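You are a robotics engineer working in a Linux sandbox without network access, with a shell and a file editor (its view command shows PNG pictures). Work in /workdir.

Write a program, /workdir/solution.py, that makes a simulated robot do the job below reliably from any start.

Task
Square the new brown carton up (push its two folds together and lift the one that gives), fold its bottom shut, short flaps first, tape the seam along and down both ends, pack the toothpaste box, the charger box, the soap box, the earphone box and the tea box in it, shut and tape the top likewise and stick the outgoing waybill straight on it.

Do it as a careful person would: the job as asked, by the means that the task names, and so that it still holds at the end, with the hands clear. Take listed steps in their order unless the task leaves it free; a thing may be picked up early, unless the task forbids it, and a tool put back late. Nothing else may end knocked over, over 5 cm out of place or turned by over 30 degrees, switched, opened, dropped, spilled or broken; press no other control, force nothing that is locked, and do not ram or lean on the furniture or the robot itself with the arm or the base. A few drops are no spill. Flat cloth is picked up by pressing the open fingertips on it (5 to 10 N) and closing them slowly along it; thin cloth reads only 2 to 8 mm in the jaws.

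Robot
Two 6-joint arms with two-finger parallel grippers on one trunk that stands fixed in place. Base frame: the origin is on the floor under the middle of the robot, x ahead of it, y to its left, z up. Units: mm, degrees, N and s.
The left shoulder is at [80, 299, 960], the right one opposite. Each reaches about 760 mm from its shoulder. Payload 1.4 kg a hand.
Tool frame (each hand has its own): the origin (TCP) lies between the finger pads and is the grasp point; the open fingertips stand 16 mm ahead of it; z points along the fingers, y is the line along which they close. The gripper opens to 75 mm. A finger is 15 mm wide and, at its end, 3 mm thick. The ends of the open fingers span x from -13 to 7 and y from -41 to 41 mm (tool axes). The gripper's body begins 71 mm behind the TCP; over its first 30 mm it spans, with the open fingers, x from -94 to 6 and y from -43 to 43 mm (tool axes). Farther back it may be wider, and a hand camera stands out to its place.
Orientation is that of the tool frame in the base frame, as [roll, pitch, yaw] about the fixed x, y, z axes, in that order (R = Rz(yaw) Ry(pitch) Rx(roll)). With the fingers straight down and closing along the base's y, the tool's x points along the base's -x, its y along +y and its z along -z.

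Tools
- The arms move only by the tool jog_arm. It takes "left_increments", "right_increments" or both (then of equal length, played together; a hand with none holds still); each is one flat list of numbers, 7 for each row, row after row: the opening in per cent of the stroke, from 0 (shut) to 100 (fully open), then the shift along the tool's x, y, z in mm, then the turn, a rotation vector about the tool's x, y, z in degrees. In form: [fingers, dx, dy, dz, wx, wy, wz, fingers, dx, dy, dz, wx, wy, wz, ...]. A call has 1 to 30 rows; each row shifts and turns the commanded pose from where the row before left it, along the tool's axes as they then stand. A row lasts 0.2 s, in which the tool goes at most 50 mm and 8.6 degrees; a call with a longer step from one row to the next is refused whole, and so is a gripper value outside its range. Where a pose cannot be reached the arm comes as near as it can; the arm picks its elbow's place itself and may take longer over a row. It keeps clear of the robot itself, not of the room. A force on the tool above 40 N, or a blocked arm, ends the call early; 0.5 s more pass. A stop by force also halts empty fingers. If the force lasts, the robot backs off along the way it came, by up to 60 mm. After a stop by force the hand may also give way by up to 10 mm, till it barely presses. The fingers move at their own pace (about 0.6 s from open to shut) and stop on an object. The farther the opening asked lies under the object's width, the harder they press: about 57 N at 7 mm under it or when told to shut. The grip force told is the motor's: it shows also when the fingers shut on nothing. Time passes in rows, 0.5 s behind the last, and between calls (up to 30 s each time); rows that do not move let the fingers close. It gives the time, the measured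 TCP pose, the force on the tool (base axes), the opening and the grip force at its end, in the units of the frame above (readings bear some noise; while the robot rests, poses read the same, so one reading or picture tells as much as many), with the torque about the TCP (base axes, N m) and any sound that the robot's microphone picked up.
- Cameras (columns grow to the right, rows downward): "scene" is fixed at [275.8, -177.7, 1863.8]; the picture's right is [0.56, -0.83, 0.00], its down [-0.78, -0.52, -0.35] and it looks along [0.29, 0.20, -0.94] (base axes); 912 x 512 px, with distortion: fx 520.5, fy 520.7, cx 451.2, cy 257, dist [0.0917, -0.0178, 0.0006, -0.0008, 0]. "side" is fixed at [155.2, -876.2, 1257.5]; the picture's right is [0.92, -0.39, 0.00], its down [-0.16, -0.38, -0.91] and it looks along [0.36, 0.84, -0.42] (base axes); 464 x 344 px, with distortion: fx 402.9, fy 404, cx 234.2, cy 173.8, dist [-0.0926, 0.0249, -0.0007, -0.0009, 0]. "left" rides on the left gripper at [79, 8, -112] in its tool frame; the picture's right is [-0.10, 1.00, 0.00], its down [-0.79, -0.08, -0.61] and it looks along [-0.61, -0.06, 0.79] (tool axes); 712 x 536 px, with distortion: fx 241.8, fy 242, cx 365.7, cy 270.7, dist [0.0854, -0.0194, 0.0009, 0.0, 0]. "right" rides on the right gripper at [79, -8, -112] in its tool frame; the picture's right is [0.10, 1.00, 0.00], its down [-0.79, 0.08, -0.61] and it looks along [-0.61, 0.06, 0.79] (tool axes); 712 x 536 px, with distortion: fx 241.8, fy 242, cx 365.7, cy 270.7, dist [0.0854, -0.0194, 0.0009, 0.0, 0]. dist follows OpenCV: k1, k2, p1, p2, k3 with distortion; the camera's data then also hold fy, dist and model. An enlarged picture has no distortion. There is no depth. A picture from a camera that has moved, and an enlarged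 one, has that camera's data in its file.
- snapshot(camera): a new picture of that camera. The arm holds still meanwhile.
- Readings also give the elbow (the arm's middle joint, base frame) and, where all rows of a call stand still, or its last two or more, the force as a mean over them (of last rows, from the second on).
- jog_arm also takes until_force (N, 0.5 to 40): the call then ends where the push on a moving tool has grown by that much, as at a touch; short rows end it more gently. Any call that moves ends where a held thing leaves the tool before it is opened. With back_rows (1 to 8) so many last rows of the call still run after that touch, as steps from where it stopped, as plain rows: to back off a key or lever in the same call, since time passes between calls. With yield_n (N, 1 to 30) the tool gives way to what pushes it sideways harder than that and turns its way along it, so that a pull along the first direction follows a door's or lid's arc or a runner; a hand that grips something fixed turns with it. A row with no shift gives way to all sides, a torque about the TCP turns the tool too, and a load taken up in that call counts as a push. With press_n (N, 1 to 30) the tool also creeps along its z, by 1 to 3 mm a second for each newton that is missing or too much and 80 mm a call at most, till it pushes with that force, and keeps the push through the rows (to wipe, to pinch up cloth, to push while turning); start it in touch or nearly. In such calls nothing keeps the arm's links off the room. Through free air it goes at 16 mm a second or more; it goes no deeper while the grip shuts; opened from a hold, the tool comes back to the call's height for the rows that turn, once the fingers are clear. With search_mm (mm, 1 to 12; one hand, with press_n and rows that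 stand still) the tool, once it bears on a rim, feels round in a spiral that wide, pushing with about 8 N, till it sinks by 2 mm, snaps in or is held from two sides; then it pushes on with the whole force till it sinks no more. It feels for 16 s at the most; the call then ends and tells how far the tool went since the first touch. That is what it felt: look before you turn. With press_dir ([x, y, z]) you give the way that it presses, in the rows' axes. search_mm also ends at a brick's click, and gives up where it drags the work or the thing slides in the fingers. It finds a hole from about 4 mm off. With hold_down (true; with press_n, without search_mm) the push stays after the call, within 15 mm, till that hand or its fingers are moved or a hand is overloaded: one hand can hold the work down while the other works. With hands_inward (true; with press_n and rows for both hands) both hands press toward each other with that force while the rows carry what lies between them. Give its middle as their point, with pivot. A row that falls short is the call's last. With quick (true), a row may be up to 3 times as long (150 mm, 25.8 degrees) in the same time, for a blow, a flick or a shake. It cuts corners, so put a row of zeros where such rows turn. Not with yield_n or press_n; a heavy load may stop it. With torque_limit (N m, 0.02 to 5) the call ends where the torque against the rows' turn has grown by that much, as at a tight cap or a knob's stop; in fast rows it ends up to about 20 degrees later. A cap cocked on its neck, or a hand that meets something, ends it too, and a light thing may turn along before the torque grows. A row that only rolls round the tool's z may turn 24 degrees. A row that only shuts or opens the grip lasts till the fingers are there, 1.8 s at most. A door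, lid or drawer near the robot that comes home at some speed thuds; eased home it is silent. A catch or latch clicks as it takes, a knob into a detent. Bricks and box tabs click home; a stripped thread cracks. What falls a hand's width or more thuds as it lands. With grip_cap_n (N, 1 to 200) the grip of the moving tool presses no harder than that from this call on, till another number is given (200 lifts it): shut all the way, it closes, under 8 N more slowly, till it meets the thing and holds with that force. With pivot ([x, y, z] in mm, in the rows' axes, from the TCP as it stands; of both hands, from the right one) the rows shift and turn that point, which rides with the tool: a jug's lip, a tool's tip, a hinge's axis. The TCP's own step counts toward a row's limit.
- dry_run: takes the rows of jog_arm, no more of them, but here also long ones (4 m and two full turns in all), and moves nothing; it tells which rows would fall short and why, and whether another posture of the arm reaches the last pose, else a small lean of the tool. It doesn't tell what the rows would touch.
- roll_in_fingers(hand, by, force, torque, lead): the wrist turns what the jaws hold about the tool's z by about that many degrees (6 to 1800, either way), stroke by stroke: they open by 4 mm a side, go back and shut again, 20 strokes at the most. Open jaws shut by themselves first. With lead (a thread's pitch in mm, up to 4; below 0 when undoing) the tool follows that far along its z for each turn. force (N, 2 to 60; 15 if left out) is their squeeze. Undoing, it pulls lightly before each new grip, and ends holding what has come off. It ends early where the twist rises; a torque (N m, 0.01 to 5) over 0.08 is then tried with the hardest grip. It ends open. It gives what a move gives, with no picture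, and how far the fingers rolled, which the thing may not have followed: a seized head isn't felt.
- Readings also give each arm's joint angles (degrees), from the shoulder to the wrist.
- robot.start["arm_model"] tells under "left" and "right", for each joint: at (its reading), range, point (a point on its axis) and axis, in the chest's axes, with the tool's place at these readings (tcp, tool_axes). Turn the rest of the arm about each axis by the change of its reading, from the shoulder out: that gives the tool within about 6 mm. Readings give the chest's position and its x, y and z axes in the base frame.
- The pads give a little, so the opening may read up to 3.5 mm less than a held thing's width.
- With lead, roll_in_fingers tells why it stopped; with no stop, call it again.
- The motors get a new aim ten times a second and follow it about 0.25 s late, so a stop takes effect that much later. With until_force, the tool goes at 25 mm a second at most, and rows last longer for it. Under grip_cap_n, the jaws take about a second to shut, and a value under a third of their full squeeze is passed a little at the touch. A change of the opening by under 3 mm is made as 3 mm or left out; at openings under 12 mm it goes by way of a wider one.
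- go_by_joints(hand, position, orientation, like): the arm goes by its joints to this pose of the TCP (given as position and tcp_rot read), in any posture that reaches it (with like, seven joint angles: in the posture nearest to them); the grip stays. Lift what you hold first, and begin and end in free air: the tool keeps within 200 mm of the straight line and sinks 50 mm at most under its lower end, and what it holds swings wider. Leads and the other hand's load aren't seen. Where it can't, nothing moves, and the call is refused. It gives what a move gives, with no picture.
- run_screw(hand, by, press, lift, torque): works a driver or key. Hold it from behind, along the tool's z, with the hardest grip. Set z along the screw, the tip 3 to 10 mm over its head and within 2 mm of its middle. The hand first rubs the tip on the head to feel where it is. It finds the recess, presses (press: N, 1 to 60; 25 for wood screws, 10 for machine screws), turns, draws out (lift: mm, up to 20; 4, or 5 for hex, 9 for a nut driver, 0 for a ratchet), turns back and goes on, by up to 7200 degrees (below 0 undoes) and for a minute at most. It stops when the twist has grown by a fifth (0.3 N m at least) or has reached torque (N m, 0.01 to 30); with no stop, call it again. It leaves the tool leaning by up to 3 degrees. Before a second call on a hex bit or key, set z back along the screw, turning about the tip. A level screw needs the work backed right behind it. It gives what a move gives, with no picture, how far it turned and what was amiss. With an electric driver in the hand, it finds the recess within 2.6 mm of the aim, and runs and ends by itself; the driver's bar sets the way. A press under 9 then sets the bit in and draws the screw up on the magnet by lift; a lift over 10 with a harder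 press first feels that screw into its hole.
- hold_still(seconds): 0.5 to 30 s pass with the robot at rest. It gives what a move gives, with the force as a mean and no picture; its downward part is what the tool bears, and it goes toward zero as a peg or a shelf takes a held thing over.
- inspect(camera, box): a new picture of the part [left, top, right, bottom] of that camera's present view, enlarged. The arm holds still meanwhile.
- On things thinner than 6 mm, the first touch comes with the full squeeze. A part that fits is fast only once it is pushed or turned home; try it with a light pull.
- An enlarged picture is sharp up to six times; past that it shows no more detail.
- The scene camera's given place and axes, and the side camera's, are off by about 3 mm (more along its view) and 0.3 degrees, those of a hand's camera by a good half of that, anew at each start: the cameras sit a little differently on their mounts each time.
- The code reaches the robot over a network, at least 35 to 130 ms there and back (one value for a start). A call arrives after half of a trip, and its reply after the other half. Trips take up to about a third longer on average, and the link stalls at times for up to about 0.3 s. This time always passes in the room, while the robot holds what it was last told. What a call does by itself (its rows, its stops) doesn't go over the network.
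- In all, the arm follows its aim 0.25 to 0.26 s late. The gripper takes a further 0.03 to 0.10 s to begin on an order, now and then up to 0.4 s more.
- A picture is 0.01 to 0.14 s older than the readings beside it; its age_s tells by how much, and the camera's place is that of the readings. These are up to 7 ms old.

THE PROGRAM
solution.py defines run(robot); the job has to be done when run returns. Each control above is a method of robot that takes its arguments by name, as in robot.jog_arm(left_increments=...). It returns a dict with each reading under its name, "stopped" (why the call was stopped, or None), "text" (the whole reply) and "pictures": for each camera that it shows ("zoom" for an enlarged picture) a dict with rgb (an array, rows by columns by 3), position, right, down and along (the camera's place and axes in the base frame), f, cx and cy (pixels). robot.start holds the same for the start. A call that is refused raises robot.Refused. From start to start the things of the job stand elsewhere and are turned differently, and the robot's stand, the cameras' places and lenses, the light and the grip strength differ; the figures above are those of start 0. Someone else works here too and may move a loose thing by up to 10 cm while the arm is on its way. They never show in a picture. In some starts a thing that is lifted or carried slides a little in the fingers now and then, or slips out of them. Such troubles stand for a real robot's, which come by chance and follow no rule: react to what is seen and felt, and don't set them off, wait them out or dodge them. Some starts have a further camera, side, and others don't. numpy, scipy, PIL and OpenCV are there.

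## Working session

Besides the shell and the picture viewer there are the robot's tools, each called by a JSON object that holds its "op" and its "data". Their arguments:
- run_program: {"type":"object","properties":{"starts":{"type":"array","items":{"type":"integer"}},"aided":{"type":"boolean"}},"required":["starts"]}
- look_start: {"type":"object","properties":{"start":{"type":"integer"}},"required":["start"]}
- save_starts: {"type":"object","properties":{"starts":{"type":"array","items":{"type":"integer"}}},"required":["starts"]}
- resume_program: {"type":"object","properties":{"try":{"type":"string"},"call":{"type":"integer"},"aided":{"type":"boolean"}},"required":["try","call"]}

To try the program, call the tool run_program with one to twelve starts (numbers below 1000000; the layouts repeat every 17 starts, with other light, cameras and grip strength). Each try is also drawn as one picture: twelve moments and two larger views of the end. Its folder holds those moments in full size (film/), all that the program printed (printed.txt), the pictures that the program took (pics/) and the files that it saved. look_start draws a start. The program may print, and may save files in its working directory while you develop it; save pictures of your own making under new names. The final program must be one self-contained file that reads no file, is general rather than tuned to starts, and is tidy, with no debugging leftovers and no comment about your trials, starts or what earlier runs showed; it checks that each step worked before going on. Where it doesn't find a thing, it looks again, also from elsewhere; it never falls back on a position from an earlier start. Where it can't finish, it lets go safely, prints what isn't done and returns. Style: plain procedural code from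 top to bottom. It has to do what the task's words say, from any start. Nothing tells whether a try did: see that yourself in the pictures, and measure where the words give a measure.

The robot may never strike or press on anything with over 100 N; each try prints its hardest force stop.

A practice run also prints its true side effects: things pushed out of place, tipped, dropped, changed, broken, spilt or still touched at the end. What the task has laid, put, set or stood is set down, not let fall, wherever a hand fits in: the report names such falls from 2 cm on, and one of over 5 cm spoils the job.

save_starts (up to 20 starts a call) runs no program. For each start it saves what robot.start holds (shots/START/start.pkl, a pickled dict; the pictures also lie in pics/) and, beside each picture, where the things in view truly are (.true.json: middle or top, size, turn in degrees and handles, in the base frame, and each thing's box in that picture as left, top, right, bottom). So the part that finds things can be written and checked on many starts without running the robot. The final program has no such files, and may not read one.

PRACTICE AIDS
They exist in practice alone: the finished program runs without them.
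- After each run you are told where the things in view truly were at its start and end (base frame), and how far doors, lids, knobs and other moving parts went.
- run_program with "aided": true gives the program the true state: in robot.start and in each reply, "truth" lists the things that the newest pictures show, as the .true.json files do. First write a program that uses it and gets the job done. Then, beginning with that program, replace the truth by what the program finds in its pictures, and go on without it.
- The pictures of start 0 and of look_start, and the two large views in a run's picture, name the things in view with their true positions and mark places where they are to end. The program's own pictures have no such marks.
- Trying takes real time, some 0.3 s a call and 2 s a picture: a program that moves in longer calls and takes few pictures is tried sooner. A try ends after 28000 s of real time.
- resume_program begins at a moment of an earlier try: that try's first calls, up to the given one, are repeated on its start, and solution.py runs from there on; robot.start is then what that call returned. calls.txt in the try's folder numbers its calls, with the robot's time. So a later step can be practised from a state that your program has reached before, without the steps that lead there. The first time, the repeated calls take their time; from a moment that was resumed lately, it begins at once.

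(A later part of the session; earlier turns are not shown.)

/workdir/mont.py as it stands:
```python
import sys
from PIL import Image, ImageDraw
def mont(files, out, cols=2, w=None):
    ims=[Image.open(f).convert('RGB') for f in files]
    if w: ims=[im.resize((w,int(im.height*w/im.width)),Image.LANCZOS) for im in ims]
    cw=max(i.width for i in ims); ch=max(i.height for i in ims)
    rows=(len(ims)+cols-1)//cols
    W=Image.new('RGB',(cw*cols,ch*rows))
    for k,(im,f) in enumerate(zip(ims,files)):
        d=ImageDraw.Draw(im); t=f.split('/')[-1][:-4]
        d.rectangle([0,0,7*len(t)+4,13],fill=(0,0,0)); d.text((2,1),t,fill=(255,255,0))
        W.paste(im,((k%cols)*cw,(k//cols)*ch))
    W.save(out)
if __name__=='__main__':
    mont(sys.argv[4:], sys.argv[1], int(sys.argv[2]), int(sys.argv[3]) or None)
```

{"op": "run_program", "data": {"starts": [205,206,207,208,209,210]}}

```text
start 205: the program ran to its end; ended at 1615 s after 1048 calls; force stops 0; side effects: none; picture: runs/141_start205/film.png
truly, at the start (base frame, mm): new brown carton middle [542.0, 140.0, 752.0], turned -103.0 degrees; toothpaste box middle [337.0, 377.0, 767.0], turned -102.0 degrees; new brown carton inside top [498.0, 149.0, 828.0], turned -103.0 degrees; charger box middle [432.0, 334.0, 767.0], turned -159.0 degrees; soap box middle [501.0, 439.0, 765.0], turned 71.0 degrees; earphone box middle [554.0, 339.0, 764.0], turned 0.0 degrees; tea box middle [604.0, 479.0, 770.0], turned -55.0 degrees; outgoing waybill middle [537.0, -392.0, 825.0], turned -95.0 degrees; new brown carton back bottom flap middle [422.0, 13.0, 761.0], turned to 0.0 degrees (shut 90.0, open 0.0); new brown carton right bottom flap middle [418.0, -22.0, 754.0], turned to -0.0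 degrees (shut 90.0, open 0.0); new brown carton left bottom flap middle [467.0, 192.0, 758.0], turned to 0.0 degrees (shut 90.0, open 0.0); new brown carton front bottom flap middle [455.0, 159.0, 752.0], turned to 0.0 degrees (shut 90.0, open 0.0); new brown carton back wall middle [509.0, -7.0, 761.0], turned to 178.0 degrees (shut 90.0, open 0.0); new brown carton right wall middle [501.0, -41.0, 754.0], turned to 2.0 degrees (shut 90.0, open 0.0); door lever middle [139.0, 622.0, 1021.0], turned to -0.0 degrees (shut 0.0, open 40.0); new brown carton left wall middle [549.0, 174.0, 758.0], turned to 2.0 degrees (shut 90.0, open 0.0)
truly, at the end (base frame, mm): new brown carton middle [468.0, -9.0, 802.0], turned -129.0 degrees; toothpaste box middle [425.0, -1.0, 774.0], turned 51.0 degrees; new brown carton inside top [409.0, 40.0, 758.0], turned -129.0 degrees; charger box middle [398.0, 71.0, 773.0], turned 52.0 degrees; soap box middle [348.0, 9.0, 772.0], turned -131.0 degrees; earphone box middle [347.0, 13.0, 801.0], turned -130.0 degrees; tea box middle [419.0, 2.0, 811.0], turned 51.0 degrees; outgoing waybill middle [435.0, 13.0, 855.0], turned -38.0 degrees; door lever middle [139.0, 622.0, 1021.0], turned to -0.0 degrees (shut 0.0, open 40.0); new brown carton back wall middle [347.0, 86.0, 802.0], turned to 91.5 degrees (shut 90.0, open 0.0); new brown carton back top flap middle [377.0, 62.0, 853.0], turned to 89.7 degrees (shut 90.0, open 0.0); new brown carton right wall middle [337.0, -48.0, 802.0], turned to 88.5 degrees (shut 90.0, open 0.0); new brown carton right top flap middle [360.0, -18.0, 849.0], turned to 90.0 degrees (shut 90.0, open 0.0); new brown carton left top flap middle [455.0, 95.0, 848.0], turned to 91.3 degrees (shut 90.0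, open 0.0); new brown carton left wall middle [479.0, 125.0, 802.0], turned to 88.5 degrees (shut 90.0, open 0.0); new brown carton back bottom flap middle [377.0, 62.0, 752.0], turned to 90.0 degrees (shut 90.0, open 0.0)
truly, parts that move: new brown carton back bottom flap turns from 90 (shut) to 0 (open) degrees: 0 at the start, -10.9 to 90.4 on the way, 90 at the end; new brown carton right bottom flap turns from 90 (shut) to 0 (open) degrees: -0 at the start, -0.2 to 142.9 on the way, 89.7 at the end; new brown carton left bottom flap turns from 90 (shut) to 0 (open) degrees: 0 at the start, 0 to 150.6 on the way, 89.7 at the end; new brown carton front bottom flap turns from 90 (shut) to 0 (open) degrees: 0 at the start, 0 to 90.4 on the way, 90 at the end; new brown carton back wall turns from 90 (shut) to 0 (open) degrees: 178 at the start, 45 to 178 on the way, 91.5 at the end; new brown carton right wall turns from 90 (shut) to 0 (open) degrees: 2 at the start, 2 to 135 on the way, 88.5 at the end; door lever turns from 0 (shut) to 40 (open) degrees: -0 at the start, -0 to -0 on the way, -0 at the end; new brown carton left wall turns from 90 (shut) to 0 (open) degrees: 2 at the start, 2 to 135 on the way, 88.5 at the end
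Done.

start 206: the program ran to its end; ended at 1723 s after 1085 calls; force stops 0; side effects: none; picture: runs/141_start206/film.png
truly, at the start (base frame, mm): new brown carton middle [509.0, 150.0, 752.0], turned -91.0 degrees; toothpaste box middle [387.0, 363.0, 767.0], turned 108.0 degrees; new brown carton inside top [465.0, 152.0, 828.0], turned -91.0 degrees; charger box middle [661.0, 464.0, 767.0], turned -62.0 degrees; soap box middle [537.0, 459.0, 765.0], turned -123.0 degrees; earphone box middle [710.0, 148.0, 764.0], turned 177.0 degrees; tea box middle [566.0, 330.0, 770.0], turned 38.0 degrees; outgoing waybill middle [380.0, -389.0, 825.0], turned -87.0 degrees; label feeder middle [416.0, -387.0, 787.0], turned -87.0 degrees; new brown carton left bottom flap middle [425.0, 188.0, 758.0], turned to 0.0 degrees (shut 90.0, open 0.0); new brown carton front bottom flap middle [421.0, 153.0, 752.0], turned to 0.0 degrees (shut 90.0, open 0.0); new brown carton left wall middle [510.0, 186.0, 758.0], turned to 2.0 degrees (shut 90.0, open 0.0); door lever middle [189.0, 622.0, 1021.0], turned to -0.0 degrees (shut 0.0, open 40.0); new brown carton left top flap middle [595.0, 184.0, 758.0], turned to 0.0 degrees (shut 90.0, open 0.0); folded orange t-shirt middle [548.0, -583.0, 781.0], turned -89.0 degrees; new brown carton back bottom flap middle [417.0, 3.0, 761.0], turned to 0.0 degrees (shut 90.0, open 0.0)
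truly, at the end (base frame, mm): new brown carton middle [653.0, 164.0, 802.0], turned -116.0 degrees; toothpaste box middle [612.0, 166.0, 774.0], turned -115.0 degrees; new brown carton inside top [584.0, 199.0, 758.0], turned -116.0 degrees; charger box middle [565.0, 234.0, 773.0], turned 63.0 degrees; soap box middle [535.0, 156.0, 772.0], turned 61.0 degrees; earphone box middle [534.0, 162.0, 801.0], turned -119.0 degrees; tea box middle [607.0, 171.0, 811.0], turned -116.0 degrees; outgoing waybill middle [616.0, 180.0, 856.0], turned -26.0 degrees; door lever middle [189.0, 622.0, 1021.0], turned to -0.0 degrees (shut 0.0, open 40.0); label feeder middle [416.0, -387.0, 787.0], turned -87.0 degrees; new brown carton back wall middle [514.0, 230.0, 802.0], turned to 91.0 degrees (shut 90.0, open 0.0); new brown carton back top flap middle [548.0, 213.0, 853.0], turned to 89.7 degrees (shut 90.0, open 0.0); new brown carton right top flap middle [550.0, 132.0, 849.0], turned to 89.9 degrees (shut 90.0, open 0.0); new brown carton back bottom flap middle [548.0, 213.0, 752.0], turned to 90.0 degrees (shut 90.0, open 0.0); new brown carton right wall middle [534.0, 97.0, 802.0], turned to 89.0 degrees (shut 90.0, open 0.0); new brown carton left top flap middle [617.0, 263.0, 849.0], turned to 90.0 degrees (shut 90.0, open 0.0)
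truly, parts that move: new brown carton left bottom flap turns from 90 (shut) to 0 (open) degrees: 0 at the start, 0 to 149.9 on the way, 89.7 at the end; new brown carton front bottom flap turns from 90 (shut) to 0 (open) degrees: 0 at the start, 0 to 90.4 on the way, 90 at the end; new brown carton left wall turns from 90 (shut) to 0 (open) degrees: 2 at the start, 2 to 111.4 on the way, 89 at the end; door lever turns from 0 (shut) to 40 (open) degrees: -0 at the start, -0 to -0 on the way, -0 at the end; new brown carton left top flap turns from 90 (shut) to 0 (open) degrees: 0 at the start, 0 to 138.7 on the way, 90 at the end; new brown carton back bottom flap turns from 90 (shut) to 0 (open) degrees: 0 at the start, -11.3 to 90.4 on the way, 90 at the end; new brown carton right bottom flap turns from 90 (shut) to 0 (open) degrees: -0 at the start, -0.1 to 146 on the way, 89.7 at the end; door turns from 0 (shut) to 100 (open) degrees: 0 at the start, 0 to 0 on the way, 0 at the end
Done.

start 207: the program ran to its end; ended at 1934 s after 1232 calls; force stops 0; side effects: none; picture: runs/141_start207/film.png
truly, at the start (base frame, mm): new brown carton middle [364.0, 23.0, 752.0], turned -71.0 degrees; toothpaste box middle [408.0, 337.0, 767.0], turned 174.0 degrees; new brown carton inside top [322.0, 9.0, 828.0], turned -71.0 degrees; charger box middle [341.0, 250.0, 767.0], turned -30.0 degrees; soap box middle [429.0, 431.0, 765.0], turned 87.0 degrees; earphone box middle [642.0, 289.0, 764.0], turned 58.0 degrees; tea box middle [592.0, 41.0, 770.0], turned 61.0 degrees; outgoing waybill middle [311.0, -490.0, 825.0], turned -94.0 degrees; new brown carton left wall middle [353.0, 56.0, 758.0], turned to 2.0 degrees (shut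 90.0, open 0.0); new brown carton left top flap middle [433.0, 84.0, 758.0], turned to 0.0 degrees (shut 90.0, open 0.0); new brown carton back bottom flap middle [329.0, -147.0, 761.0], turned to 0.0 degrees (shut 90.0, open 0.0); new brown carton front bottom flap middle [280.0, -5.0, 752.0], turned to 0.0 degrees (shut 90.0, open 0.0); new brown carton left bottom flap middle [273.0, 29.0, 758.0], turned to 0.0 degrees (shut 90.0, open 0.0); new brown carton front top flap middle [448.0, 52.0, 752.0], turned to 0.0 degrees (shut 90.0, open 0.0); new brown carton right bottom flap middle [344.0, -179.0, 754.0], turned to -0.0 degrees (shut 90.0, open 0.0); new brown carton back wall middle [413.0, -119.0, 761.0], turned to 178.0 degrees (shut 90.0, open 0.0)
truly, at the end (base frame, mm): new brown carton middle [474.0, -16.0, 802.0], turned -132.0 degrees; toothpaste box middle [433.0, -2.0, 774.0], turned 49.0 degrees; new brown carton inside top [417.0, 35.0, 758.0], turned -132.0 degrees; charger box middle [408.0, 69.0, 773.0], turned 51.0 degrees; soap box middle [353.0, 8.0, 772.0], turned -132.0 degrees; earphone box middle [355.0, 12.0, 801.0], turned -131.0 degrees; tea box middle [426.0, -2.0, 811.0], turned 48.0 degrees; outgoing waybill middle [443.0, 10.0, 855.0], turned -41.0 degrees; door lever middle [89.0, 522.0, 1021.0], turned to -0.0 degrees (shut 0.0, open 40.0); label feeder middle [347.0, -492.0, 787.0], turned -94.0 degrees; new brown carton back wall middle [359.0, 86.0, 802.0], turned to 90.4 degrees (shut 90.0, open 0.0); new brown carton back top flap middle [388.0, 61.0, 853.0], turned to 89.6 degrees (shut 90.0, open 0.0); new brown carton right wall middle [342.0, -48.0, 802.0], turned to 89.6 degrees (shut 90.0, open 0.0); blue tape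 gun middle [453.0, -285.0, 779.0], turned 11.0 degrees; new brown carton right top flap middle [367.0, -20.0, 849.0], turned to 90.0 degrees (shut 90.0, open 0.0); new brown carton left top flap middle [466.0, 90.0, 849.0], turned to 90.4 degrees (shut 90.0, open 0.0)
truly, parts that move: new brown carton left wall turns from 90 (shut) to 0 (open) degrees: 2 at the start, 2 to 107.4 on the way, 89.6 at the end; new brown carton left top flap turns from 90 (shut) to 0 (open) degrees: 0 at the start, -0.6 to 150.3 on the way, 90.4 at the end; new brown carton back bottom flap turns from 90 (shut) to 0 (open) degrees: 0 at the start, -11 to 90.4 on the way, 90 at the end; new brown carton front bottom flap turns from 90 (shut) to 0 (open) degrees: 0 at the start, -0.2 to 90.4 on the way, 90 at the end; new brown carton left bottom flap turns from 90 (shut) to 0 (open) degrees: 0 at the start, -0.7 to 150 on the way, 89.7 at the end; new brown carton front top flap turns from 90 (shut) to 0 (open) degrees: 0 at the start, -10.6 to 90.3 on the way, 90.3 at the end; new brown carton right bottom flap turns from 90 (shut) to 0 (open) degrees: -0 at the start, -0.2 to 144.8 on the way, 89.7 at the end; new brown carton back wall turns from 90 (shut) to 0 (open) degrees: 178 at the start, 45 to 178 on the way, 90.4 at the end
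Done.

start 208: the program ran to its end; ended at 1624 s after 1018 calls; force stops 0; side effects: none; picture: runs/141_start208/film.png
truly, at the start (base frame, mm): new brown carton middle [405.0, 90.0, 752.0], turned -77.0 degrees; toothpaste box middle [390.0, 443.0, 767.0], turned 91.0 degrees; new brown carton inside top [362.0, 80.0, 828.0], turned -77.0 degrees; charger box middle [570.0, 260.0, 767.0], turned -102.0 degrees; soap box middle [353.0, 283.0, 765.0], turned 115.0 degrees; earphone box middle [509.0, 402.0, 764.0], turned 91.0 degrees; tea box middle [612.0, 418.0, 770.0], turned -145.0 degrees; outgoing waybill middle [386.0, -434.0, 825.0], turned -78.0 degrees; label feeder middle [421.0, -426.0, 787.0], turned -78.0 degrees; blue tape gun middle [468.0, -242.0, 779.0], turned 14.0 degrees; new brown carton left bottom flap middle [314.0, 104.0, 758.0], turned to 0.0 degrees (shut 90.0, open 0.0); new brown carton left wall middle [397.0, 124.0, 758.0], turned to 2.0 degrees (shut 90.0, open 0.0); new brown carton right bottom flap middle [365.0, -110.0, 754.0], turned to -0.0 degrees (shut 90.0, open 0.0); folded orange t-shirt middle [448.0, -633.0, 781.0], turned -89.0 degrees; door lever middle [89.0, 572.0, 1021.0], turned to -0.0 degrees (shut 0.0, open 40.0); folded orange t-shirt middle [441.0, -628.0, 760.0], turned -91.0 degrees
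truly, at the end (base frame, mm): new brown carton middle [493.0, -7.0, 802.0], turned -128.0 degrees; toothpaste box middle [446.0, -2.0, 774.0], turned -126.0 degrees; new brown carton inside top [433.0, 40.0, 758.0], turned -128.0 degrees; charger box middle [418.0, 70.0, 773.0], turned -125.0 degrees; soap box middle [368.0, 3.0, 772.0], turned 54.0 degrees; earphone box middle [374.0, 15.0, 801.0], turned -128.0 degrees; tea box middle [446.0, 3.0, 811.0], turned 51.0 degrees; outgoing waybill middle [459.0, 16.0, 855.0], turned -38.0 degrees; door lever middle [89.0, 572.0, 1021.0], turned to -0.0 degrees (shut 0.0, open 40.0); label feeder middle [421.0, -426.0, 787.0], turned -78.0 degrees; new brown carton back wall middle [370.0, 84.0, 802.0], turned to 91.6 degrees (shut 90.0, open 0.0); new brown carton back top flap middle [400.0, 61.0, 853.0], turned to 89.6 degrees (shut 90.0, open 0.0); new brown carton right wall middle [363.0, -49.0, 802.0], turned to 88.4 degrees (shut 90.0, open 0.0); new brown carton right top flap middle [386.0, -19.0, 849.0], turned to 90.0 degrees (shut 90.0, open 0.0); blue tape gun middle [464.0, -241.0, 779.0], turned 14.0 degrees; new brown carton left top flap middle [478.0, 96.0, 848.0], turned to 91.0 degrees (shut 90.0, open 0.0)
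truly, parts that move: new brown carton left bottom flap turns from 90 (shut) to 0 (open) degrees: 0 at the start, 0 to 150.3 on the way, 89.7 at the end; new brown carton left wall turns from 90 (shut) to 0 (open) degrees: 2 at the start, 2 to 108 on the way, 88.4 at the end; new brown carton right bottom flap turns from 90 (shut) to 0 (open) degrees: -0 at the start, -0 to 144.2 on the way, 89.7 at the end; door lever turns from 0 (shut) to 40 (open) degrees: -0 at the start, -0 to -0 on the way, -0 at the end; new brown carton front bottom flap turns from 90 (shut) to 0 (open) degrees: 0 at the start, -0.5 to 90.4 on the way, 90 at the end; new brown carton back bottom flap turns from 90 (shut) to 0 (open) degrees: 0 at the start, -11.3 to 90.4 on the way, 90 at the end; new brown carton left top flap turns from 90 (shut) to 0 (open) degrees: 0 at the start, 0 to 150.2 on the way, 91 at the end; new brown carton front top flap turns from 90 (shut) to 0 (open) degrees: 0 at the start, -10 to 90.3 on the way, 90.3 at the end
Done.

start 209: the program ran to its end; ended at 1677 s after 1088 calls; force stops 0; side effects: none; picture: runs/141_start209/film.png
truly, at the start (base frame, mm): new brown carton middle [350.0, 60.0, 752.0], turned -90.0 degrees; toothpaste box middle [250.0, 403.0, 767.0], turned -106.0 degrees; new brown carton inside top [305.0, 60.0, 828.0], turned -90.0 degrees; charger box middle [538.0, 76.0, 767.0], turned -22.0 degrees; soap box middle [374.0, 387.0, 765.0], turned 83.0 degrees; earphone box middle [506.0, 279.0, 764.0], turned 173.0 degrees; tea box middle [236.0, 237.0, 770.0], turned -86.0 degrees; outgoing waybill middle [340.0, -455.0, 825.0], turned -90.0 degrees; new brown carton back bottom flap middle [261.0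, -90.0, 761.0], turned to 0.0 degrees (shut 90.0, open 0.0); new brown carton front bottom flap middle [261.0, 60.0, 752.0], turned to 0.0 degrees (shut 90.0, open 0.0); new brown carton back wall middle [350.0, -90.0, 761.0], turned to 178.0 degrees (shut 90.0, open 0.0); new brown carton right bottom flap middle [265.0, -125.0, 754.0], turned to -0.0 degrees (shut 90.0, open 0.0); new brown carton left bottom flap middle [265.0, 95.0, 758.0], turned to 0.0 degrees (shut 90.0, open 0.0); new brown carton right wall middle [350.0, -125.0, 754.0], turned to 2.0 degrees (shut 90.0, open 0.0); new brown carton left wall middle [350.0, 95.0, 758.0], turned to 2.0 degrees (shut 90.0, open 0.0); new brown carton back top flap middle [439.0, -90.0, 761.0], turned to 0.0 degrees (shut 90.0, open 0.0)
truly, at the end (base frame, mm): new brown carton middle [600.0, 136.0, 802.0], turned -114.0 degrees; toothpaste box middle [551.0, 133.0, 774.0], turned 67.0 degrees; new brown carton inside top [529.0, 167.0, 758.0], turned -114.0 degrees; charger box middle [503.0, 195.0, 773.0], turned 69.0 degrees; soap box middle [476.0, 120.0, 772.0], turned -113.0 degrees; earphone box middle [474.0, 128.0, 801.0], turned 69.0 degrees; tea box middle [546.0, 139.0, 811.0], turned -114.0 degrees; outgoing waybill middle [563.0, 150.0, 855.0], turned -23.0 degrees; door lever middle [39.0, 522.0, 1021.0], turned to -0.0 degrees (shut 0.0, open 40.0); blue tape gun middle [386.0, -308.0, 779.0], turned 11.0 degrees; label feeder middle [376.0, -455.0, 787.0], turned -90.0 degrees; new brown carton back wall middle [457.0, 194.0, 802.0], turned to 91.5 degrees (shut 90.0, open 0.0); new brown carton back top flap middle [492.0, 179.0, 853.0], turned to 89.7 degrees (shut 90.0, open 0.0); new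 brown carton right top flap middle [498.0, 98.0, 849.0], turned to 90.0 degrees (shut 90.0, open 0.0); new brown carton left top flap middle [559.0, 232.0, 849.0], turned to 90.0 degrees (shut 90.0, open 0.0); new brown carton back bottom flap middle [492.0, 179.0, 752.0], turned to 90.0 degrees (shut 90.0, open 0.0)
truly, parts that move: new brown carton back bottom flap turns from 90 (shut) to 0 (open) degrees: 0 at the start, -9.7 to 90.4 on the way, 90 at the end; new brown carton front bottom flap turns from 90 (shut) to 0 (open) degrees: 0 at the start, -0.3 to 90.4 on the way, 90 at the end; new brown carton back wall turns from 90 (shut) to 0 (open) degrees: 178 at the start, 45 to 178 on the way, 91.5 at the end; new brown carton right bottom flap turns from 90 (shut) to 0 (open) degrees: -0 at the start, -0 to 143.3 on the way, 89.7 at the end; new brown carton left bottom flap turns from 90 (shut) to 0 (open) degrees: 0 at the start, 0 to 150.3 on the way, 89.7 at the end; new brown carton right wall turns from 90 (shut) to 0 (open) degrees: 2 at the start, 2 to 135 on the way, 88.5 at the end; new brown carton left wall turns from 90 (shut) to 0 (open) degrees: 2 at the start, 2 to 110 on the way, 88.5 at the end; new brown carton back top flap turns from 90 (shut) to 0 (open) degrees: 0 at the start, -5.1 to 90.3 on the way, 89.7 at the end
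Done.

start 210: the program ran to its end; ended at 1889 s after 1223 calls; force stops 0; side effects: none; picture: runs/141_start210/film.png
truly, at the start (base frame, mm): new brown carton middle [407.0, 63.0, 752.0], turned -73.0 degrees; toothpaste box middle [563.0, 280.0, 767.0], turned -107.0 degrees; new brown carton inside top [364.0, 50.0, 828.0], turned -73.0 degrees; charger box middle [656.0, 434.0, 767.0], turned 131.0 degrees; soap box middle [689.0, 286.0, 765.0], turned 119.0 degrees; earphone box middle [406.0, 430.0, 764.0], turned 159.0 degrees; tea box middle [399.0, 265.0, 770.0], turned -89.0 degrees; outgoing waybill middle [353.0, -494.0, 825.0], turned -83.0 degrees; new brown carton front bottom flap middle [322.0, 37.0, 752.0], turned to 0.0 degrees (shut 90.0, open 0.0); new brown carton back bottom flap middle [365.0, -106.0, 761.0], turned to 0.0 degrees (shut 90.0, open 0.0); new brown carton left bottom flap middle [315.0, 72.0, 758.0], turned to 0.0 degrees (shut 90.0, open 0.0); new brown carton left wall middle [397.0, 96.0, 758.0], turned to 2.0 degrees (shut 90.0, open 0.0); new brown carton right bottom flap middle [379.0, -139.0, 754.0], turned to -0.0 degrees (shut 90.0, open 0.0); new brown carton back wall middle [450.0, -81.0, 761.0], turned to 178.0 degrees (shut 90.0, open 0.0); new brown carton left top flap middle [478.0, 121.0, 758.0], turned to 0.0 degrees (shut 90.0, open 0.0); new brown carton right wall middle [460.0, -114.0, 754.0], turned to 2.0 degrees (shut 90.0, open 0.0)
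truly, at the end (base frame, mm): new brown carton middle [482.0, -9.0, 802.0], turned -130.0 degrees; toothpaste box middle [435.0, 2.0, 774.0], turned 50.0 degrees; new brown carton inside top [423.0, 40.0, 758.0], turned -130.0 degrees; charger box middle [413.0, 75.0, 773.0], turned -128.0 degrees; soap box middle [359.0, 11.0, 772.0], turned -131.0 degrees; tea box middle [435.0, 6.0, 811.0], turned -130.0 degrees; outgoing waybill middle [450.0, 15.0, 855.0], turned -39.0 degrees; door lever middle [139.0, 522.0, 1021.0], turned to -0.0 degrees (shut 0.0, open 40.0); new brown carton back wall middle [363.0, 89.0, 802.0], turned to 90.2 degrees (shut 90.0, open 0.0); new brown carton back top flap middle [393.0, 65.0, 853.0], turned to 89.7 degrees (shut 90.0, open 0.0); label feeder middle [388.0, -490.0, 787.0], turned -83.0 degrees; new brown carton right wall middle [351.0, -46.0, 802.0], turned to 89.8 degrees (shut 90.0, open 0.0); new brown carton right top flap middle [375.0, -16.0, 849.0], turned to 90.0 degrees (shut 90.0, open 0.0); new brown carton left top flap middle [470.0, 97.0, 849.0], turned to 90.0 degrees (shut 90.0, open 0.0); blue tape gun middle [477.0, -328.0, 779.0], turned -2.0 degrees; new brown carton back bottom flap middle [393.0, 65.0, 752.0], turned to 90.0 degrees (shut 90.0, open 0.0)
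truly, parts that move: new brown carton front bottom flap turns from 90 (shut) to 0 (open) degrees: 0 at the start, 0 to 90.4 on the way, 90 at the end; new brown carton back bottom flap turns from 90 (shut) to 0 (open) degrees: 0 at the start, -11 to 90.4 on the way, 90 at the end; new brown carton left bottom flap turns from 90 (shut) to 0 (open) degrees: 0 at the start, -1.4 to 150.5 on the way, 89.7 at the end; new brown carton left wall turns from 90 (shut) to 0 (open) degrees: 2 at the start, 2 to 107.7 on the way, 89.8 at the end; new brown carton right bottom flap turns from 90 (shut) to 0 (open) degrees: -0 at the start, -0.5 to 149 on the way, 89.7 at the end; new brown carton back wall turns from 90 (shut) to 0 (open) degrees: 178 at the start, 45 to 178 on the way, 90.2 at the end; new brown carton left top flap turns from 90 (shut) to 0 (open) degrees: 0 at the start, -1.4 to 150.7 on the way, 90 at the end; new brown carton right wall turns from 90 (shut) to 0 (open) degrees: 2 at the start, 2 to 135 on the way, 89.8 at the end
Done.
```

View /workdir/runs/141_start206/film.png

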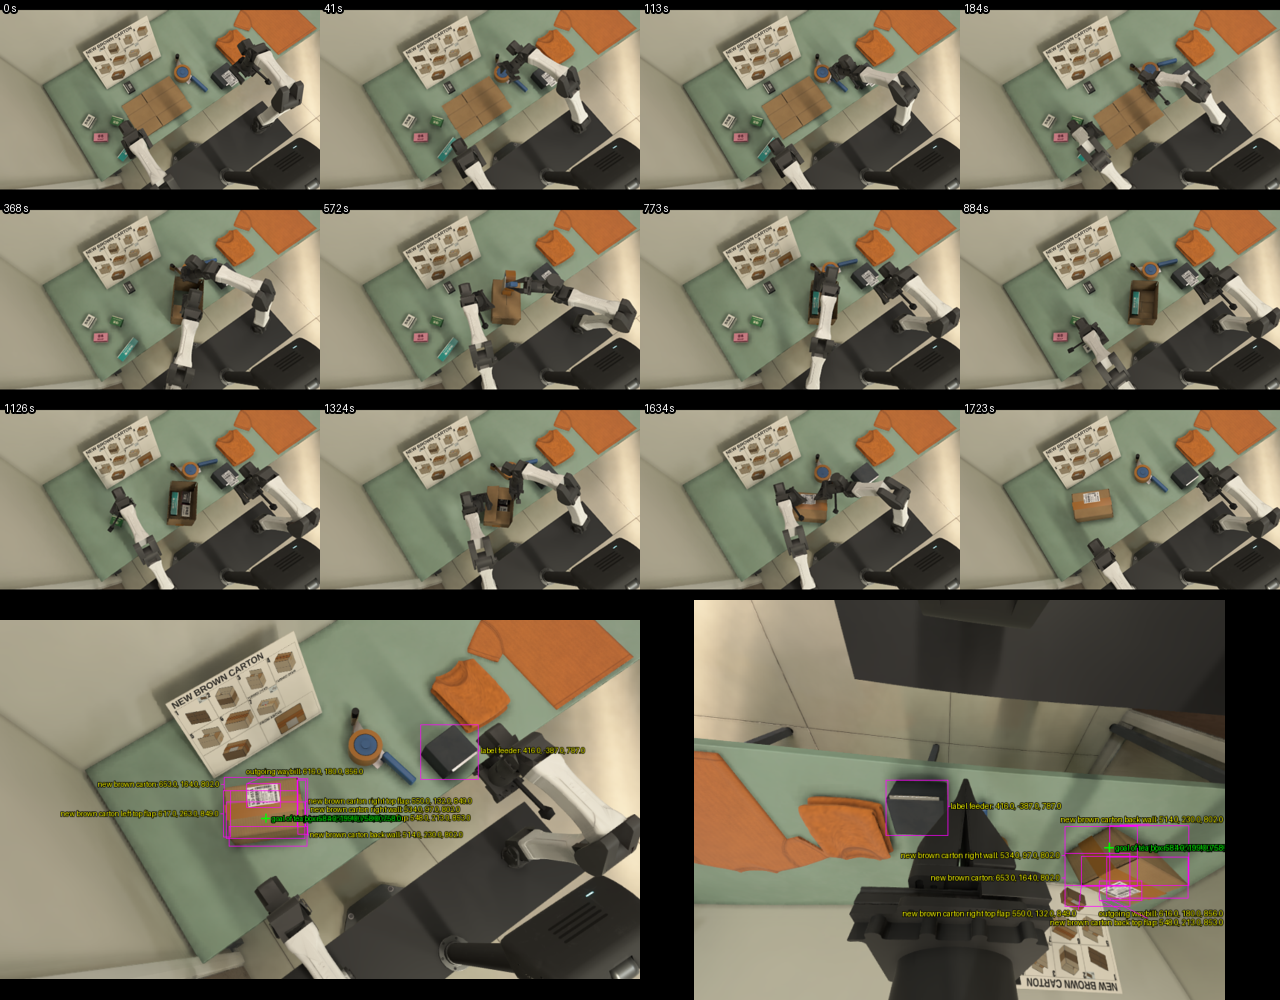

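```bash
cd /workdir; ls runs/141_start206 runs/141_start206/film; ls runs/141_start206/pics | tail -30; tail -150 runs/141_start206/calls.txt | cut -c1-110 | awk 'NR%3==0'; cat pk.py
```

```text
runs/141_start206:
calls.txt
film
film.png
pics
printed.txt
solution.py

runs/141_start206/film:
00_0s.png
01_41s.png
02_113s.png
03_184s.png
04_368s.png
05_572s.png
06_773s.png
07_884s.png
08_1126s.png
09_1324s.png
10_1634s.png
11_1723s.png
869_zoom.json
869_zoom.png
876_zoom.json
876_zoom.png
902_zoom.json
902_zoom.png
908_zoom.json
908_zoom.png
937_zoom.json
937_zoom.png
940_right.json
940_right.png
944_right.json
944_right.png
945_scene.json
945_scene.png
948_right.json
948_right.png
956_right.json
956_right.png
964_zoom.json
964_zoom.png
971_zoom.json
971_zoom.png
991_zoom.json
991_zoom.png
994_zoom.json
994_zoom.png
998_zoom.json
998_zoom.png
938 1455.7 s jog_arm
941 1459.3 s jog_arm
944 1462.8 s jog_arm
947 1465.7 s jog_arm
950 1468.6 s jog_arm
953 1471.5 s jog_arm
956 1476.1 s jog_arm
959 1485.6 s jog_arm
962 1496.7 s jog_arm
965 1499.0 s jog_arm
968 1504.6 s jog_arm
971 1510.8 s inspect
974 1518.2 s jog_arm
977 1520.5 s jog_arm
980 1523.9 s jog_arm
983 1528.1 s jog_arm
986 1533.1 s jog_arm
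989 1539.1 s inspect
992 1544.2 s snapshot
995 1548.1 s snapshot
998 1551.0 s hold_still
1001 1553.7 s jog_arm
1004 1556.1 s jog_arm
1007 1558.1 s snapshot
1010 1565.6 s jog_arm
1013 1568.0 s jog_arm
1016 1571.9 s jog_arm
1019 1578.4 s jog_arm
1022 1586.6 s jog_arm
1025 1589.5 s jog_arm
1028 1592.0 s jog_arm
1031 1594.9 s jog_arm
1034 1598.2 s jog_arm
1037 1606.9 s inspect
1040 1608.5 s inspect
1043 1610.3 s inspect
1046 1614.9 s jog_arm
1049 1620.0 s jog_arm
1052 1625.2 s jog_arm
1055 1638.8 s jog_arm
1058 1647.1 s jog_arm
1061 1647.5 s inspect
1064 1655.0 s jog_arm
1067 1662.0 s jog_arm
1070 1671.8 s jog_arm
1073 1684.8 s jog_arm
1076 1699.5 s jog_arm
1079 1712.8 s jog_arm
1082 1720.9 s jog_arm
1085 1722.7 s inspect
import sys,os,glob
def pics(run):
    L=[l.split() for l in open(f'/workdir/runs/{run}/calls.txt')]
    C=[float(l[1]) for l in L if l[-1] in('snapshot','inspect')]
    P=sorted((f for f in os.listdir(f'/workdir/runs/{run}/pics') if f.endswith('png') and not f.startswith('000')),key=lambda f:int(f.split('_')[0]))
    return C,P
if __name__=='__main__':
    C,P=pics(sys.argv[1]);print(len(C),len(P))
    print(*[f'{t}:{p[:-4]}' for t,p in zip(C,P) if float(sys.argv[2])<=t<=float(sys.argv[3])])
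```

```bash
cd /workdir && python pk.py 141_start206 1590 1800; python pk.py 141_start209 1530 1800; tail -52 runs/141_start206/calls.txt | tr '\n' ';'; echo; tail -52 runs/141_start209/calls.txt | tr '\n' ';'; echo;  tail -52 runs/141_start205/calls.txt | tr '\n' ';'
```

```text
144 144
1606.9:1096_zoom 1608.5:1099_zoom 1610.3:1102_zoom 1647.2:1119_zoom 1647.4:1120_zoom 1647.5:1121_zoom 1721.0:1144_zoom 1722.3:1145_zoom 1722.7:1146_zoom
157 157
1535.0:1081_right 1543.5:1085_zoom 1561.0:1095_zoom 1563.4:1099_zoom 1564.4:1101_zoom 1601.2:1118_zoom 1601.4:1119_zoom 1601.5:1120_zoom 1676.2:1145_zoom 1677.0:1146_zoom
1034 1598.2 s jog_arm;1035 1602.6 s jog_arm;1036 1606.8 s jog_arm;1037 1606.9 s inspect;1038 1607.7 s jog_arm;1039 1608.5 s jog_arm;1040 1608.5 s inspect;1041 1609.5 s jog_arm;1042 1610.2 s jog_arm;1043 1610.3 s inspect;1044 1612.1 s jog_arm;1045 1613.5 s jog_arm;1046 1614.9 s jog_arm;1047 1616.1 s jog_arm;1048 1619.2 s jog_arm;1049 1620.0 s jog_arm;1050 1620.9 s jog_arm;1051 1621.6 s jog_arm;1052 1625.2 s jog_arm;1053 1629.4 s jog_arm;1054 1633.8 s jog_arm;1055 1638.8 s jog_arm;1056 1641.2 s jog_arm;1057 1644.1 s jog_arm;1058 1647.1 s jog_arm;1059 1647.2 s inspect;1060 1647.4 s inspect;1061 1647.5 s inspect;1062 1650.8 s jog_arm;1063 1654.2 s jog_arm;1064 1655.0 s jog_arm;1065 1655.7 s jog_arm;1066 1658.3 s jog_arm;1067 1662.0 s jog_arm;1068 1665.0 s jog_arm;1069 1668.0 s jog_arm;1070 1671.8 s jog_arm;1071 1675.6 s jog_arm;1072 1681.0 s jog_arm;1073 1684.8 s jog_arm;1074 1690.1 s jog_arm;1075 1693.9 s jog_arm;1076 1699.5 s jog_arm;1077 1703.4 s jog_arm;1078 1709.0 s jog_arm;1079 1712.8 s jog_arm;1080 1715.1 s jog_arm;1081 1717.9 s jog_arm;1082 1720.9 s jog_arm;1083 1721.0 s inspect;1084 1722.3 s inspect;1085 1722.7 s inspect;
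1037 1555.7 s jog_arm;1038 1561.0 s jog_arm;1039 1561.0 s inspect;1040 1561.8 s jog_arm;1041 1562.5 s jog_arm;1042 1563.3 s jog_arm;1043 1563.4 s inspect;1044 1564.4 s jog_arm;1045 1564.4 s inspect;1046 1566.3 s jog_arm;1047 1567.7 s jog_arm;1048 1569.0 s jog_arm;1049 1570.2 s jog_arm;1050 1573.3 s jog_arm;1051 1574.1 s jog_arm;1052 1574.8 s jog_arm;1053 1575.6 s jog_arm;1054 1579.2 s jog_arm;1055 1583.6 s jog_arm;1056 1587.9 s jog_arm;1057 1592.9 s jog_arm;1058 1595.3 s jog_arm;1059 1598.2 s jog_arm;1060 1601.2 s jog_arm;1061 1601.2 s inspect;1062 1601.4 s inspect;1063 1601.5 s inspect;1064 1604.8 s jog_arm;1065 1608.0 s jog_arm;1066 1608.9 s jog_arm;1067 1609.8 s jog_arm;1068 1610.5 s jog_arm;1069 1611.4 s jog_arm;1070 1613.9 s jog_arm;1071 1617.5 s jog_arm;1072 1620.5 s jog_arm;1073 1623.4 s jog_arm;1074 1627.2 s jog_arm;1075 1631.0 s jog_arm;1076 1636.4 s jog_arm;1077 1640.1 s jog_arm;1078 1645.5 s jog_arm;1079 1649.3 s jog_arm;1080 1654.8 s jog_arm;1081 1658.6 s jog_arm;1082 1664.2 s jog_arm;1083 1668.0 s jog_arm;1084 1670.4 s jog_arm;1085 1673.2 s jog_arm;1086 1676.2 s jog_arm;1087 1676.2 s inspect;1088 1677.0 s inspect;
997 1499.2 s jog_arm;998 1500.0 s jog_arm;999 1500.7 s jog_arm;1000 1500.8 s inspect;1001 1501.5 s jog_arm;1002 1502.3 s jog_arm;1003 1502.3 s inspect;1004 1504.2 s jog_arm;1005 1505.6 s jog_arm;1006 1506.3 s jog_arm;1007 1507.7 s jog_arm;1008 1508.8 s jog_arm;1009 1511.8 s jog_arm;1010 1512.5 s jog_arm;1011 1513.3 s jog_arm;1012 1514.0 s jog_arm;1013 1514.8 s jog_arm;1014 1518.3 s jog_arm;1015 1522.5 s jog_arm;1016 1526.7 s jog_arm;1017 1531.7 s jog_arm;1018 1534.0 s jog_arm;1019 1537.1 s jog_arm;1020 1540.4 s jog_arm;1021 1540.4 s inspect;1022 1540.6 s inspect;1023 1540.7 s inspect;1024 1543.8 s jog_arm;1025 1547.2 s jog_arm;1026 1547.9 s jog_arm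;1027 1548.7 s jog_arm;1028 1549.5 s jog_arm;1029 1550.2 s jog_arm;1030 1552.8 s jog_arm;1031 1556.3 s jog_arm;1032 1559.3 s jog_arm;1033 1562.3 s jog_arm;1034 1566.0 s jog_arm;1035 1569.8 s jog_arm;1036 1575.3 s jog_arm;1037 1579.0 s jog_arm;1038 1584.4 s jog_arm;1039 1588.2 s jog_arm;1040 1593.7 s jog_arm;1041 1597.5 s jog_arm;1042 1603.1 s jog_arm;1043 1606.8 s jog_arm;1044 1609.2 s jog_arm;1045 1612.0 s jog_arm;1046 1615.2 s jog_arm;1047 1615.3 s inspect;1048 1615.4 s inspect;
```

```bash
cd /workdir && a=runs/141_start206/pics; b=runs/141_start209/pics; python mont.py view/m.png 4 400 $a/1119_zoom.png $a/1120_zoom.png $a/1145_zoom.png $a/1146_zoom.png $b/1118_zoom.png $b/1119_zoom.png $b/1145_zoom.png $b/1146_zoom.png
```

```text
(no output)
```

View /workdir/view/m.png

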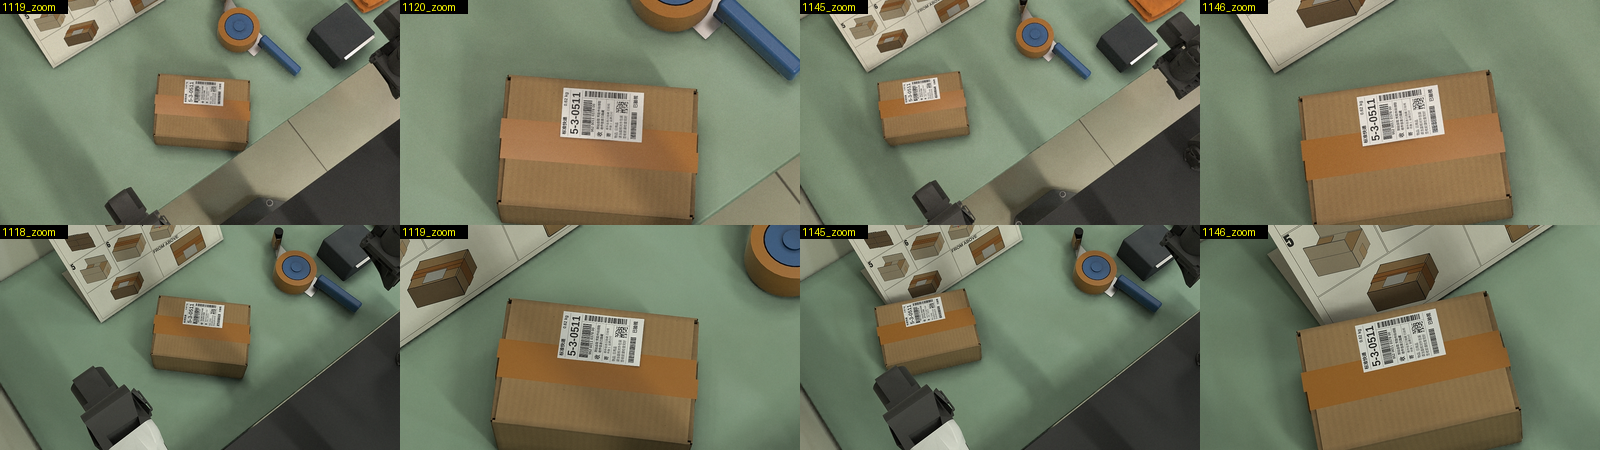

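```bash
cd /workdir && grep -n "def rub_label" -A32 src/l_label.py; for r in runs/139_* runs/127_*; do echo $r; [ -f $r/log.txt ] && tail -7 $r/log.txt | cut -c1-200; done; cat res.py
```

```text
166:def rub_label():
167-    """Wipes the label on in short strokes, so that a fingertip which sticks cannot drag the carton. The right hand holds that."""
168-    P = label_place()
169-    along = P[:3, 0]
170-    aside = xf(inv(P), find_label()[:3, 3])
171-    holds_at = [placed(xf(P, [-92, 0, 0]), lean(heading(along) + towards, tilt), TIP) for towards in range(-45, 46, 15) for tilt in (40, 50, 60)]
172-    holding = choose('hold the carton', holds_at, overall(rate('right', [[T, shift(z=30) @ T] for T in holds_at], surroundings('carton'), 0))
173-                     + 10 * (np.array(holds_at)[:, :3, 2] @ along))
174-    left = label_presser((45, -48), holding)
175-    bring({'left': left(43, 0, 30)[0], 'right': shift(z=30) @ holding}, 0)
176-    follow(8, right=[holding, (holding, -10 * Z)])
177-
178-    def press(x, y):
179-        x, y = aside[:2] + [x, y]
180-        return [ARM['left']['aim'], lifted('left', 10), left(x, y, 10), left(x, y, 0), left(x, y, 0, -6 * Z)]
181-
182-    for x in (-8, -24, -40):
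183-        follow(10, left=press(x, 0))
184-        report('dab')
185-    for y in (0, -12, 12, -23, 23):
186-        for x in (-43, -1):
187-            follow(10, left=press(x, y) + [left(aside[0] + x + 44, aside[1] + y, 0, 4 * along - 6 * Z)])
188-            report('stroke')
189-    follow(12, left=[ARM['left']['aim'], lifted('left', 50)], right=[holding, lifted('right', 50, holding)])
190-    withdraw()
191-    if abs(wrap(heading(find_label()[:3, 0]) - seam_heading(STATE['carton']))) > 5:
192-        fail('the waybill does not lie straight on the carton')
runs/139_start112
stroke th 89.9 [422  37 802] az 52 xz 0 Z [  0   0 100] fl [90 90 90 90] [-5 -4 -2] [-3  4  2] give 48 102
stroke th 89.9 [422  37 802] az 52 xz 0 Z [  0   0 100] fl [90 90 90 90] [-1 -2 -2] [-3  4  2] give 46 102
  found [419.  32.] 51.9 89.5 [90. 90. 90. 90. 90. 90. 90. 90.] 1.0
rest th 89.9 [422  37 802] az 52 xz -1 Z [  0   0 100] fl [90 90 90 90] [ 3 -2  2] [ 4  3 -2] give 10 10
  label [-2.6 -0.6 -0.2  1. ] 1.0 0.98
saved s23 at 1811.2
Done.
runs/139_start90
stroke th 91.2 [413  29 802] az 46 xz -0 Z [  0   1 100] fl [90 90 90 90] [-4  7 -9] [0 3 1] give 34 109
stroke th 91.2 [414  29 802] az 46 xz -0 Z [  0   1 100] fl [90 90 90 90] [-3 10 -9] [0 3 1] give 32 109
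  found [408.  30.] 45.7 90.9 [90. 90. 90. 90. 90. 90. 90. 90.] 0.98
rest th 91.2 [414  29 802] az 46 xz -0 Z [  0   0 100] fl [90 90 90 90] [-3  0  0] [0 1 0] give 3 5
  label [ 0.1 -0.4 -0.1  0.3] 1.0 0.98
saved s23 at 1896.5
Done.
runs/139_start91
stroke th 90.9 [418  40 802] az 49 xz -0 Z [  0   1 100] fl [90 90 90 90] [-4  7 -2] [1 0 0] give 28 93
stroke th 90.9 [418  40 802] az 49 xz -0 Z [  0   1 100] fl [90 90 90 90] [-4  8 -3] [1 0 0] give 28 93
  found [413.  40.] 48.7 91.0 [90. 90. 90. 90. 90. 90. 90. 90.] 1.0
rest th 90.9 [418  40 802] az 49 xz -1 Z [  0   0 100] fl [90 90 90 90] [-3 -2  1] [-4 -1  3] give 5 2
  label [-2.8  0.7 -0.1  0.6] 1.0 0.99
saved s23 at 1829.5
Done.
runs/139_start92
stroke th 91.9 [418  34 802] az 51 xz -0 Z [  0   1 100] fl [90 90 90 90] [-7  7 -6] [0 3 0] give 33 110
stroke th 91.9 [418  34 802] az 51 xz -0 Z [  0   1 100] fl [90 90 90 90] [-9  6 -6] [0 3 1] give 34 110
  found [412.  31.] 50.8 91.7 [90. 90. 90. 90. 90. 90. 90. 90.] 0.99
rest th 91.9 [417  35 802] az 51 xz -0 Z [  1   0 100] fl [90 90 90 90] [-2  0  4] [ 1 -1  2] give 6 4
  label [-3.  -0.5 -0.2  1.3] 0.98 0.97
saved s23 at 1653.5
Done.
runs/139_start93
stroke th 91.2 [421  41 802] az 45 xz -0 Z [  0   1 100] fl [90 90 90 90] [-3  0 -6] [-1  1  0] give 39 106
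stroke th 91.2 [421  41 802] az 45 xz -0 Z [  0   1 100] fl [90 90 90 90] [-4 -1 -6] [-1  1  0] give 41 106
  found [416.  38.] 44.3 91.3 [90. 90. 90. 90. 90. 90. 90. 90.] 0.99
rest th 91.2 [421  41 802] az 45 xz -0 Z [  0   0 100] fl [90 90 90 90] [-3 -3  3] [-4  0 -2] give 7 6
  label [-0.4 -0.8 -0.1  0.9] 1.0 0.98
saved s23 at 1727.7
Done.
runs/139_start94
again pick
  near toothpaste box 0.59 [ 0. -1.] -1
fetch a box 10 (0, 78)
  near toothpaste box 0.49 [0. 0.] 1
again pick
again: the toothpaste box cannot be gripped
Stopped: the toothpaste box cannot be gripped. Not done: pack the toothpaste box; pack the charger box; pack the soap box; pack the earphone box; pack the tea box; fold the left top flap; fold the rig
runs/139_start96
stroke th 90.2 [420  29 802] az 52 xz -0 Z [  0   1 100] fl [90 90 90 90] [-3  2 -1] [-2  1 -1] give 39 101
stroke th 90.2 [420  29 802] az 52 xz -0 Z [  0   1 100] fl [90 90 90 90] [ 1  5 -2] [-2  1 -1] give 37 101
  found [418.  34.] 52.3 90.2 [90. 90. 90. 90. 90. 90. 90. 90.] 0.99
rest th 90.2 [420  29 802] az 53 xz -0 Z [  1   0 100] fl [90 90 90 90] [1 2 2] [-2 -1  3] give 7 1
  label [-1.2  1.  -0.2  0.8] 1.0 0.99
saved s23 at 1967.4
Done.
runs/139_start97
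stroke th 90.5 [420  37 802] az 46 xz -0 Z [  0   1 100] fl [91 90 90 90] [-2  3 -3] [-1  3 -2] give 36 106
stroke th 90.5 [421  37 802] az 46 xz -0 Z [  0   1 100] fl [91 90 90 90] [-2  4 -4] [-1  3 -2] give 35 106
  found [418.  35.] 45.9 90.4 [90. 90. 90. 90. 90. 90. 90. 90.] 0.96
rest th 90.5 [421  37 802] az 46 xz -0 Z [  0   0 100] fl [91 90 90 90] [ 0 -3 -4] [ 3 -1  1] give 9 6
  label [-3.8  0.7 -0.2  0.4] 1.0 0.97
saved s23 at 1755.2
Done.
runs/127_start78
runs/127_start79
runs/127_start80
runs/127_start81
# res.py RUN STEP -> writes solution.py that resumes the job at that step, prints the call number
import sys,re
run,k=sys.argv[1],int(sys.argv[2]);last=sys.argv[3] if len(sys.argv)>3 else '99'
open('/workdir/solution.py','w').write(f'''import sys; sys.path.insert(0,'/workdir/dev')
from aid import *
def run(robot):
    restore(robot,'{run}/s{k}');lib.STEPS=STEPS[:{last}]
    quiet(robot,lambda:lib.run(robot,{k}))
''')
t=float(re.findall(r'saved s%d at ([\d.]+)'%k,open(f'/workdir/runs/{run}/log.txt').read())[-1])
L=[l.split() for l in open(f'/workdir/runs/{run}/calls.txt')]
print([' '.join(l) for l in L if abs(float(l[1])-t)<0.06])
```

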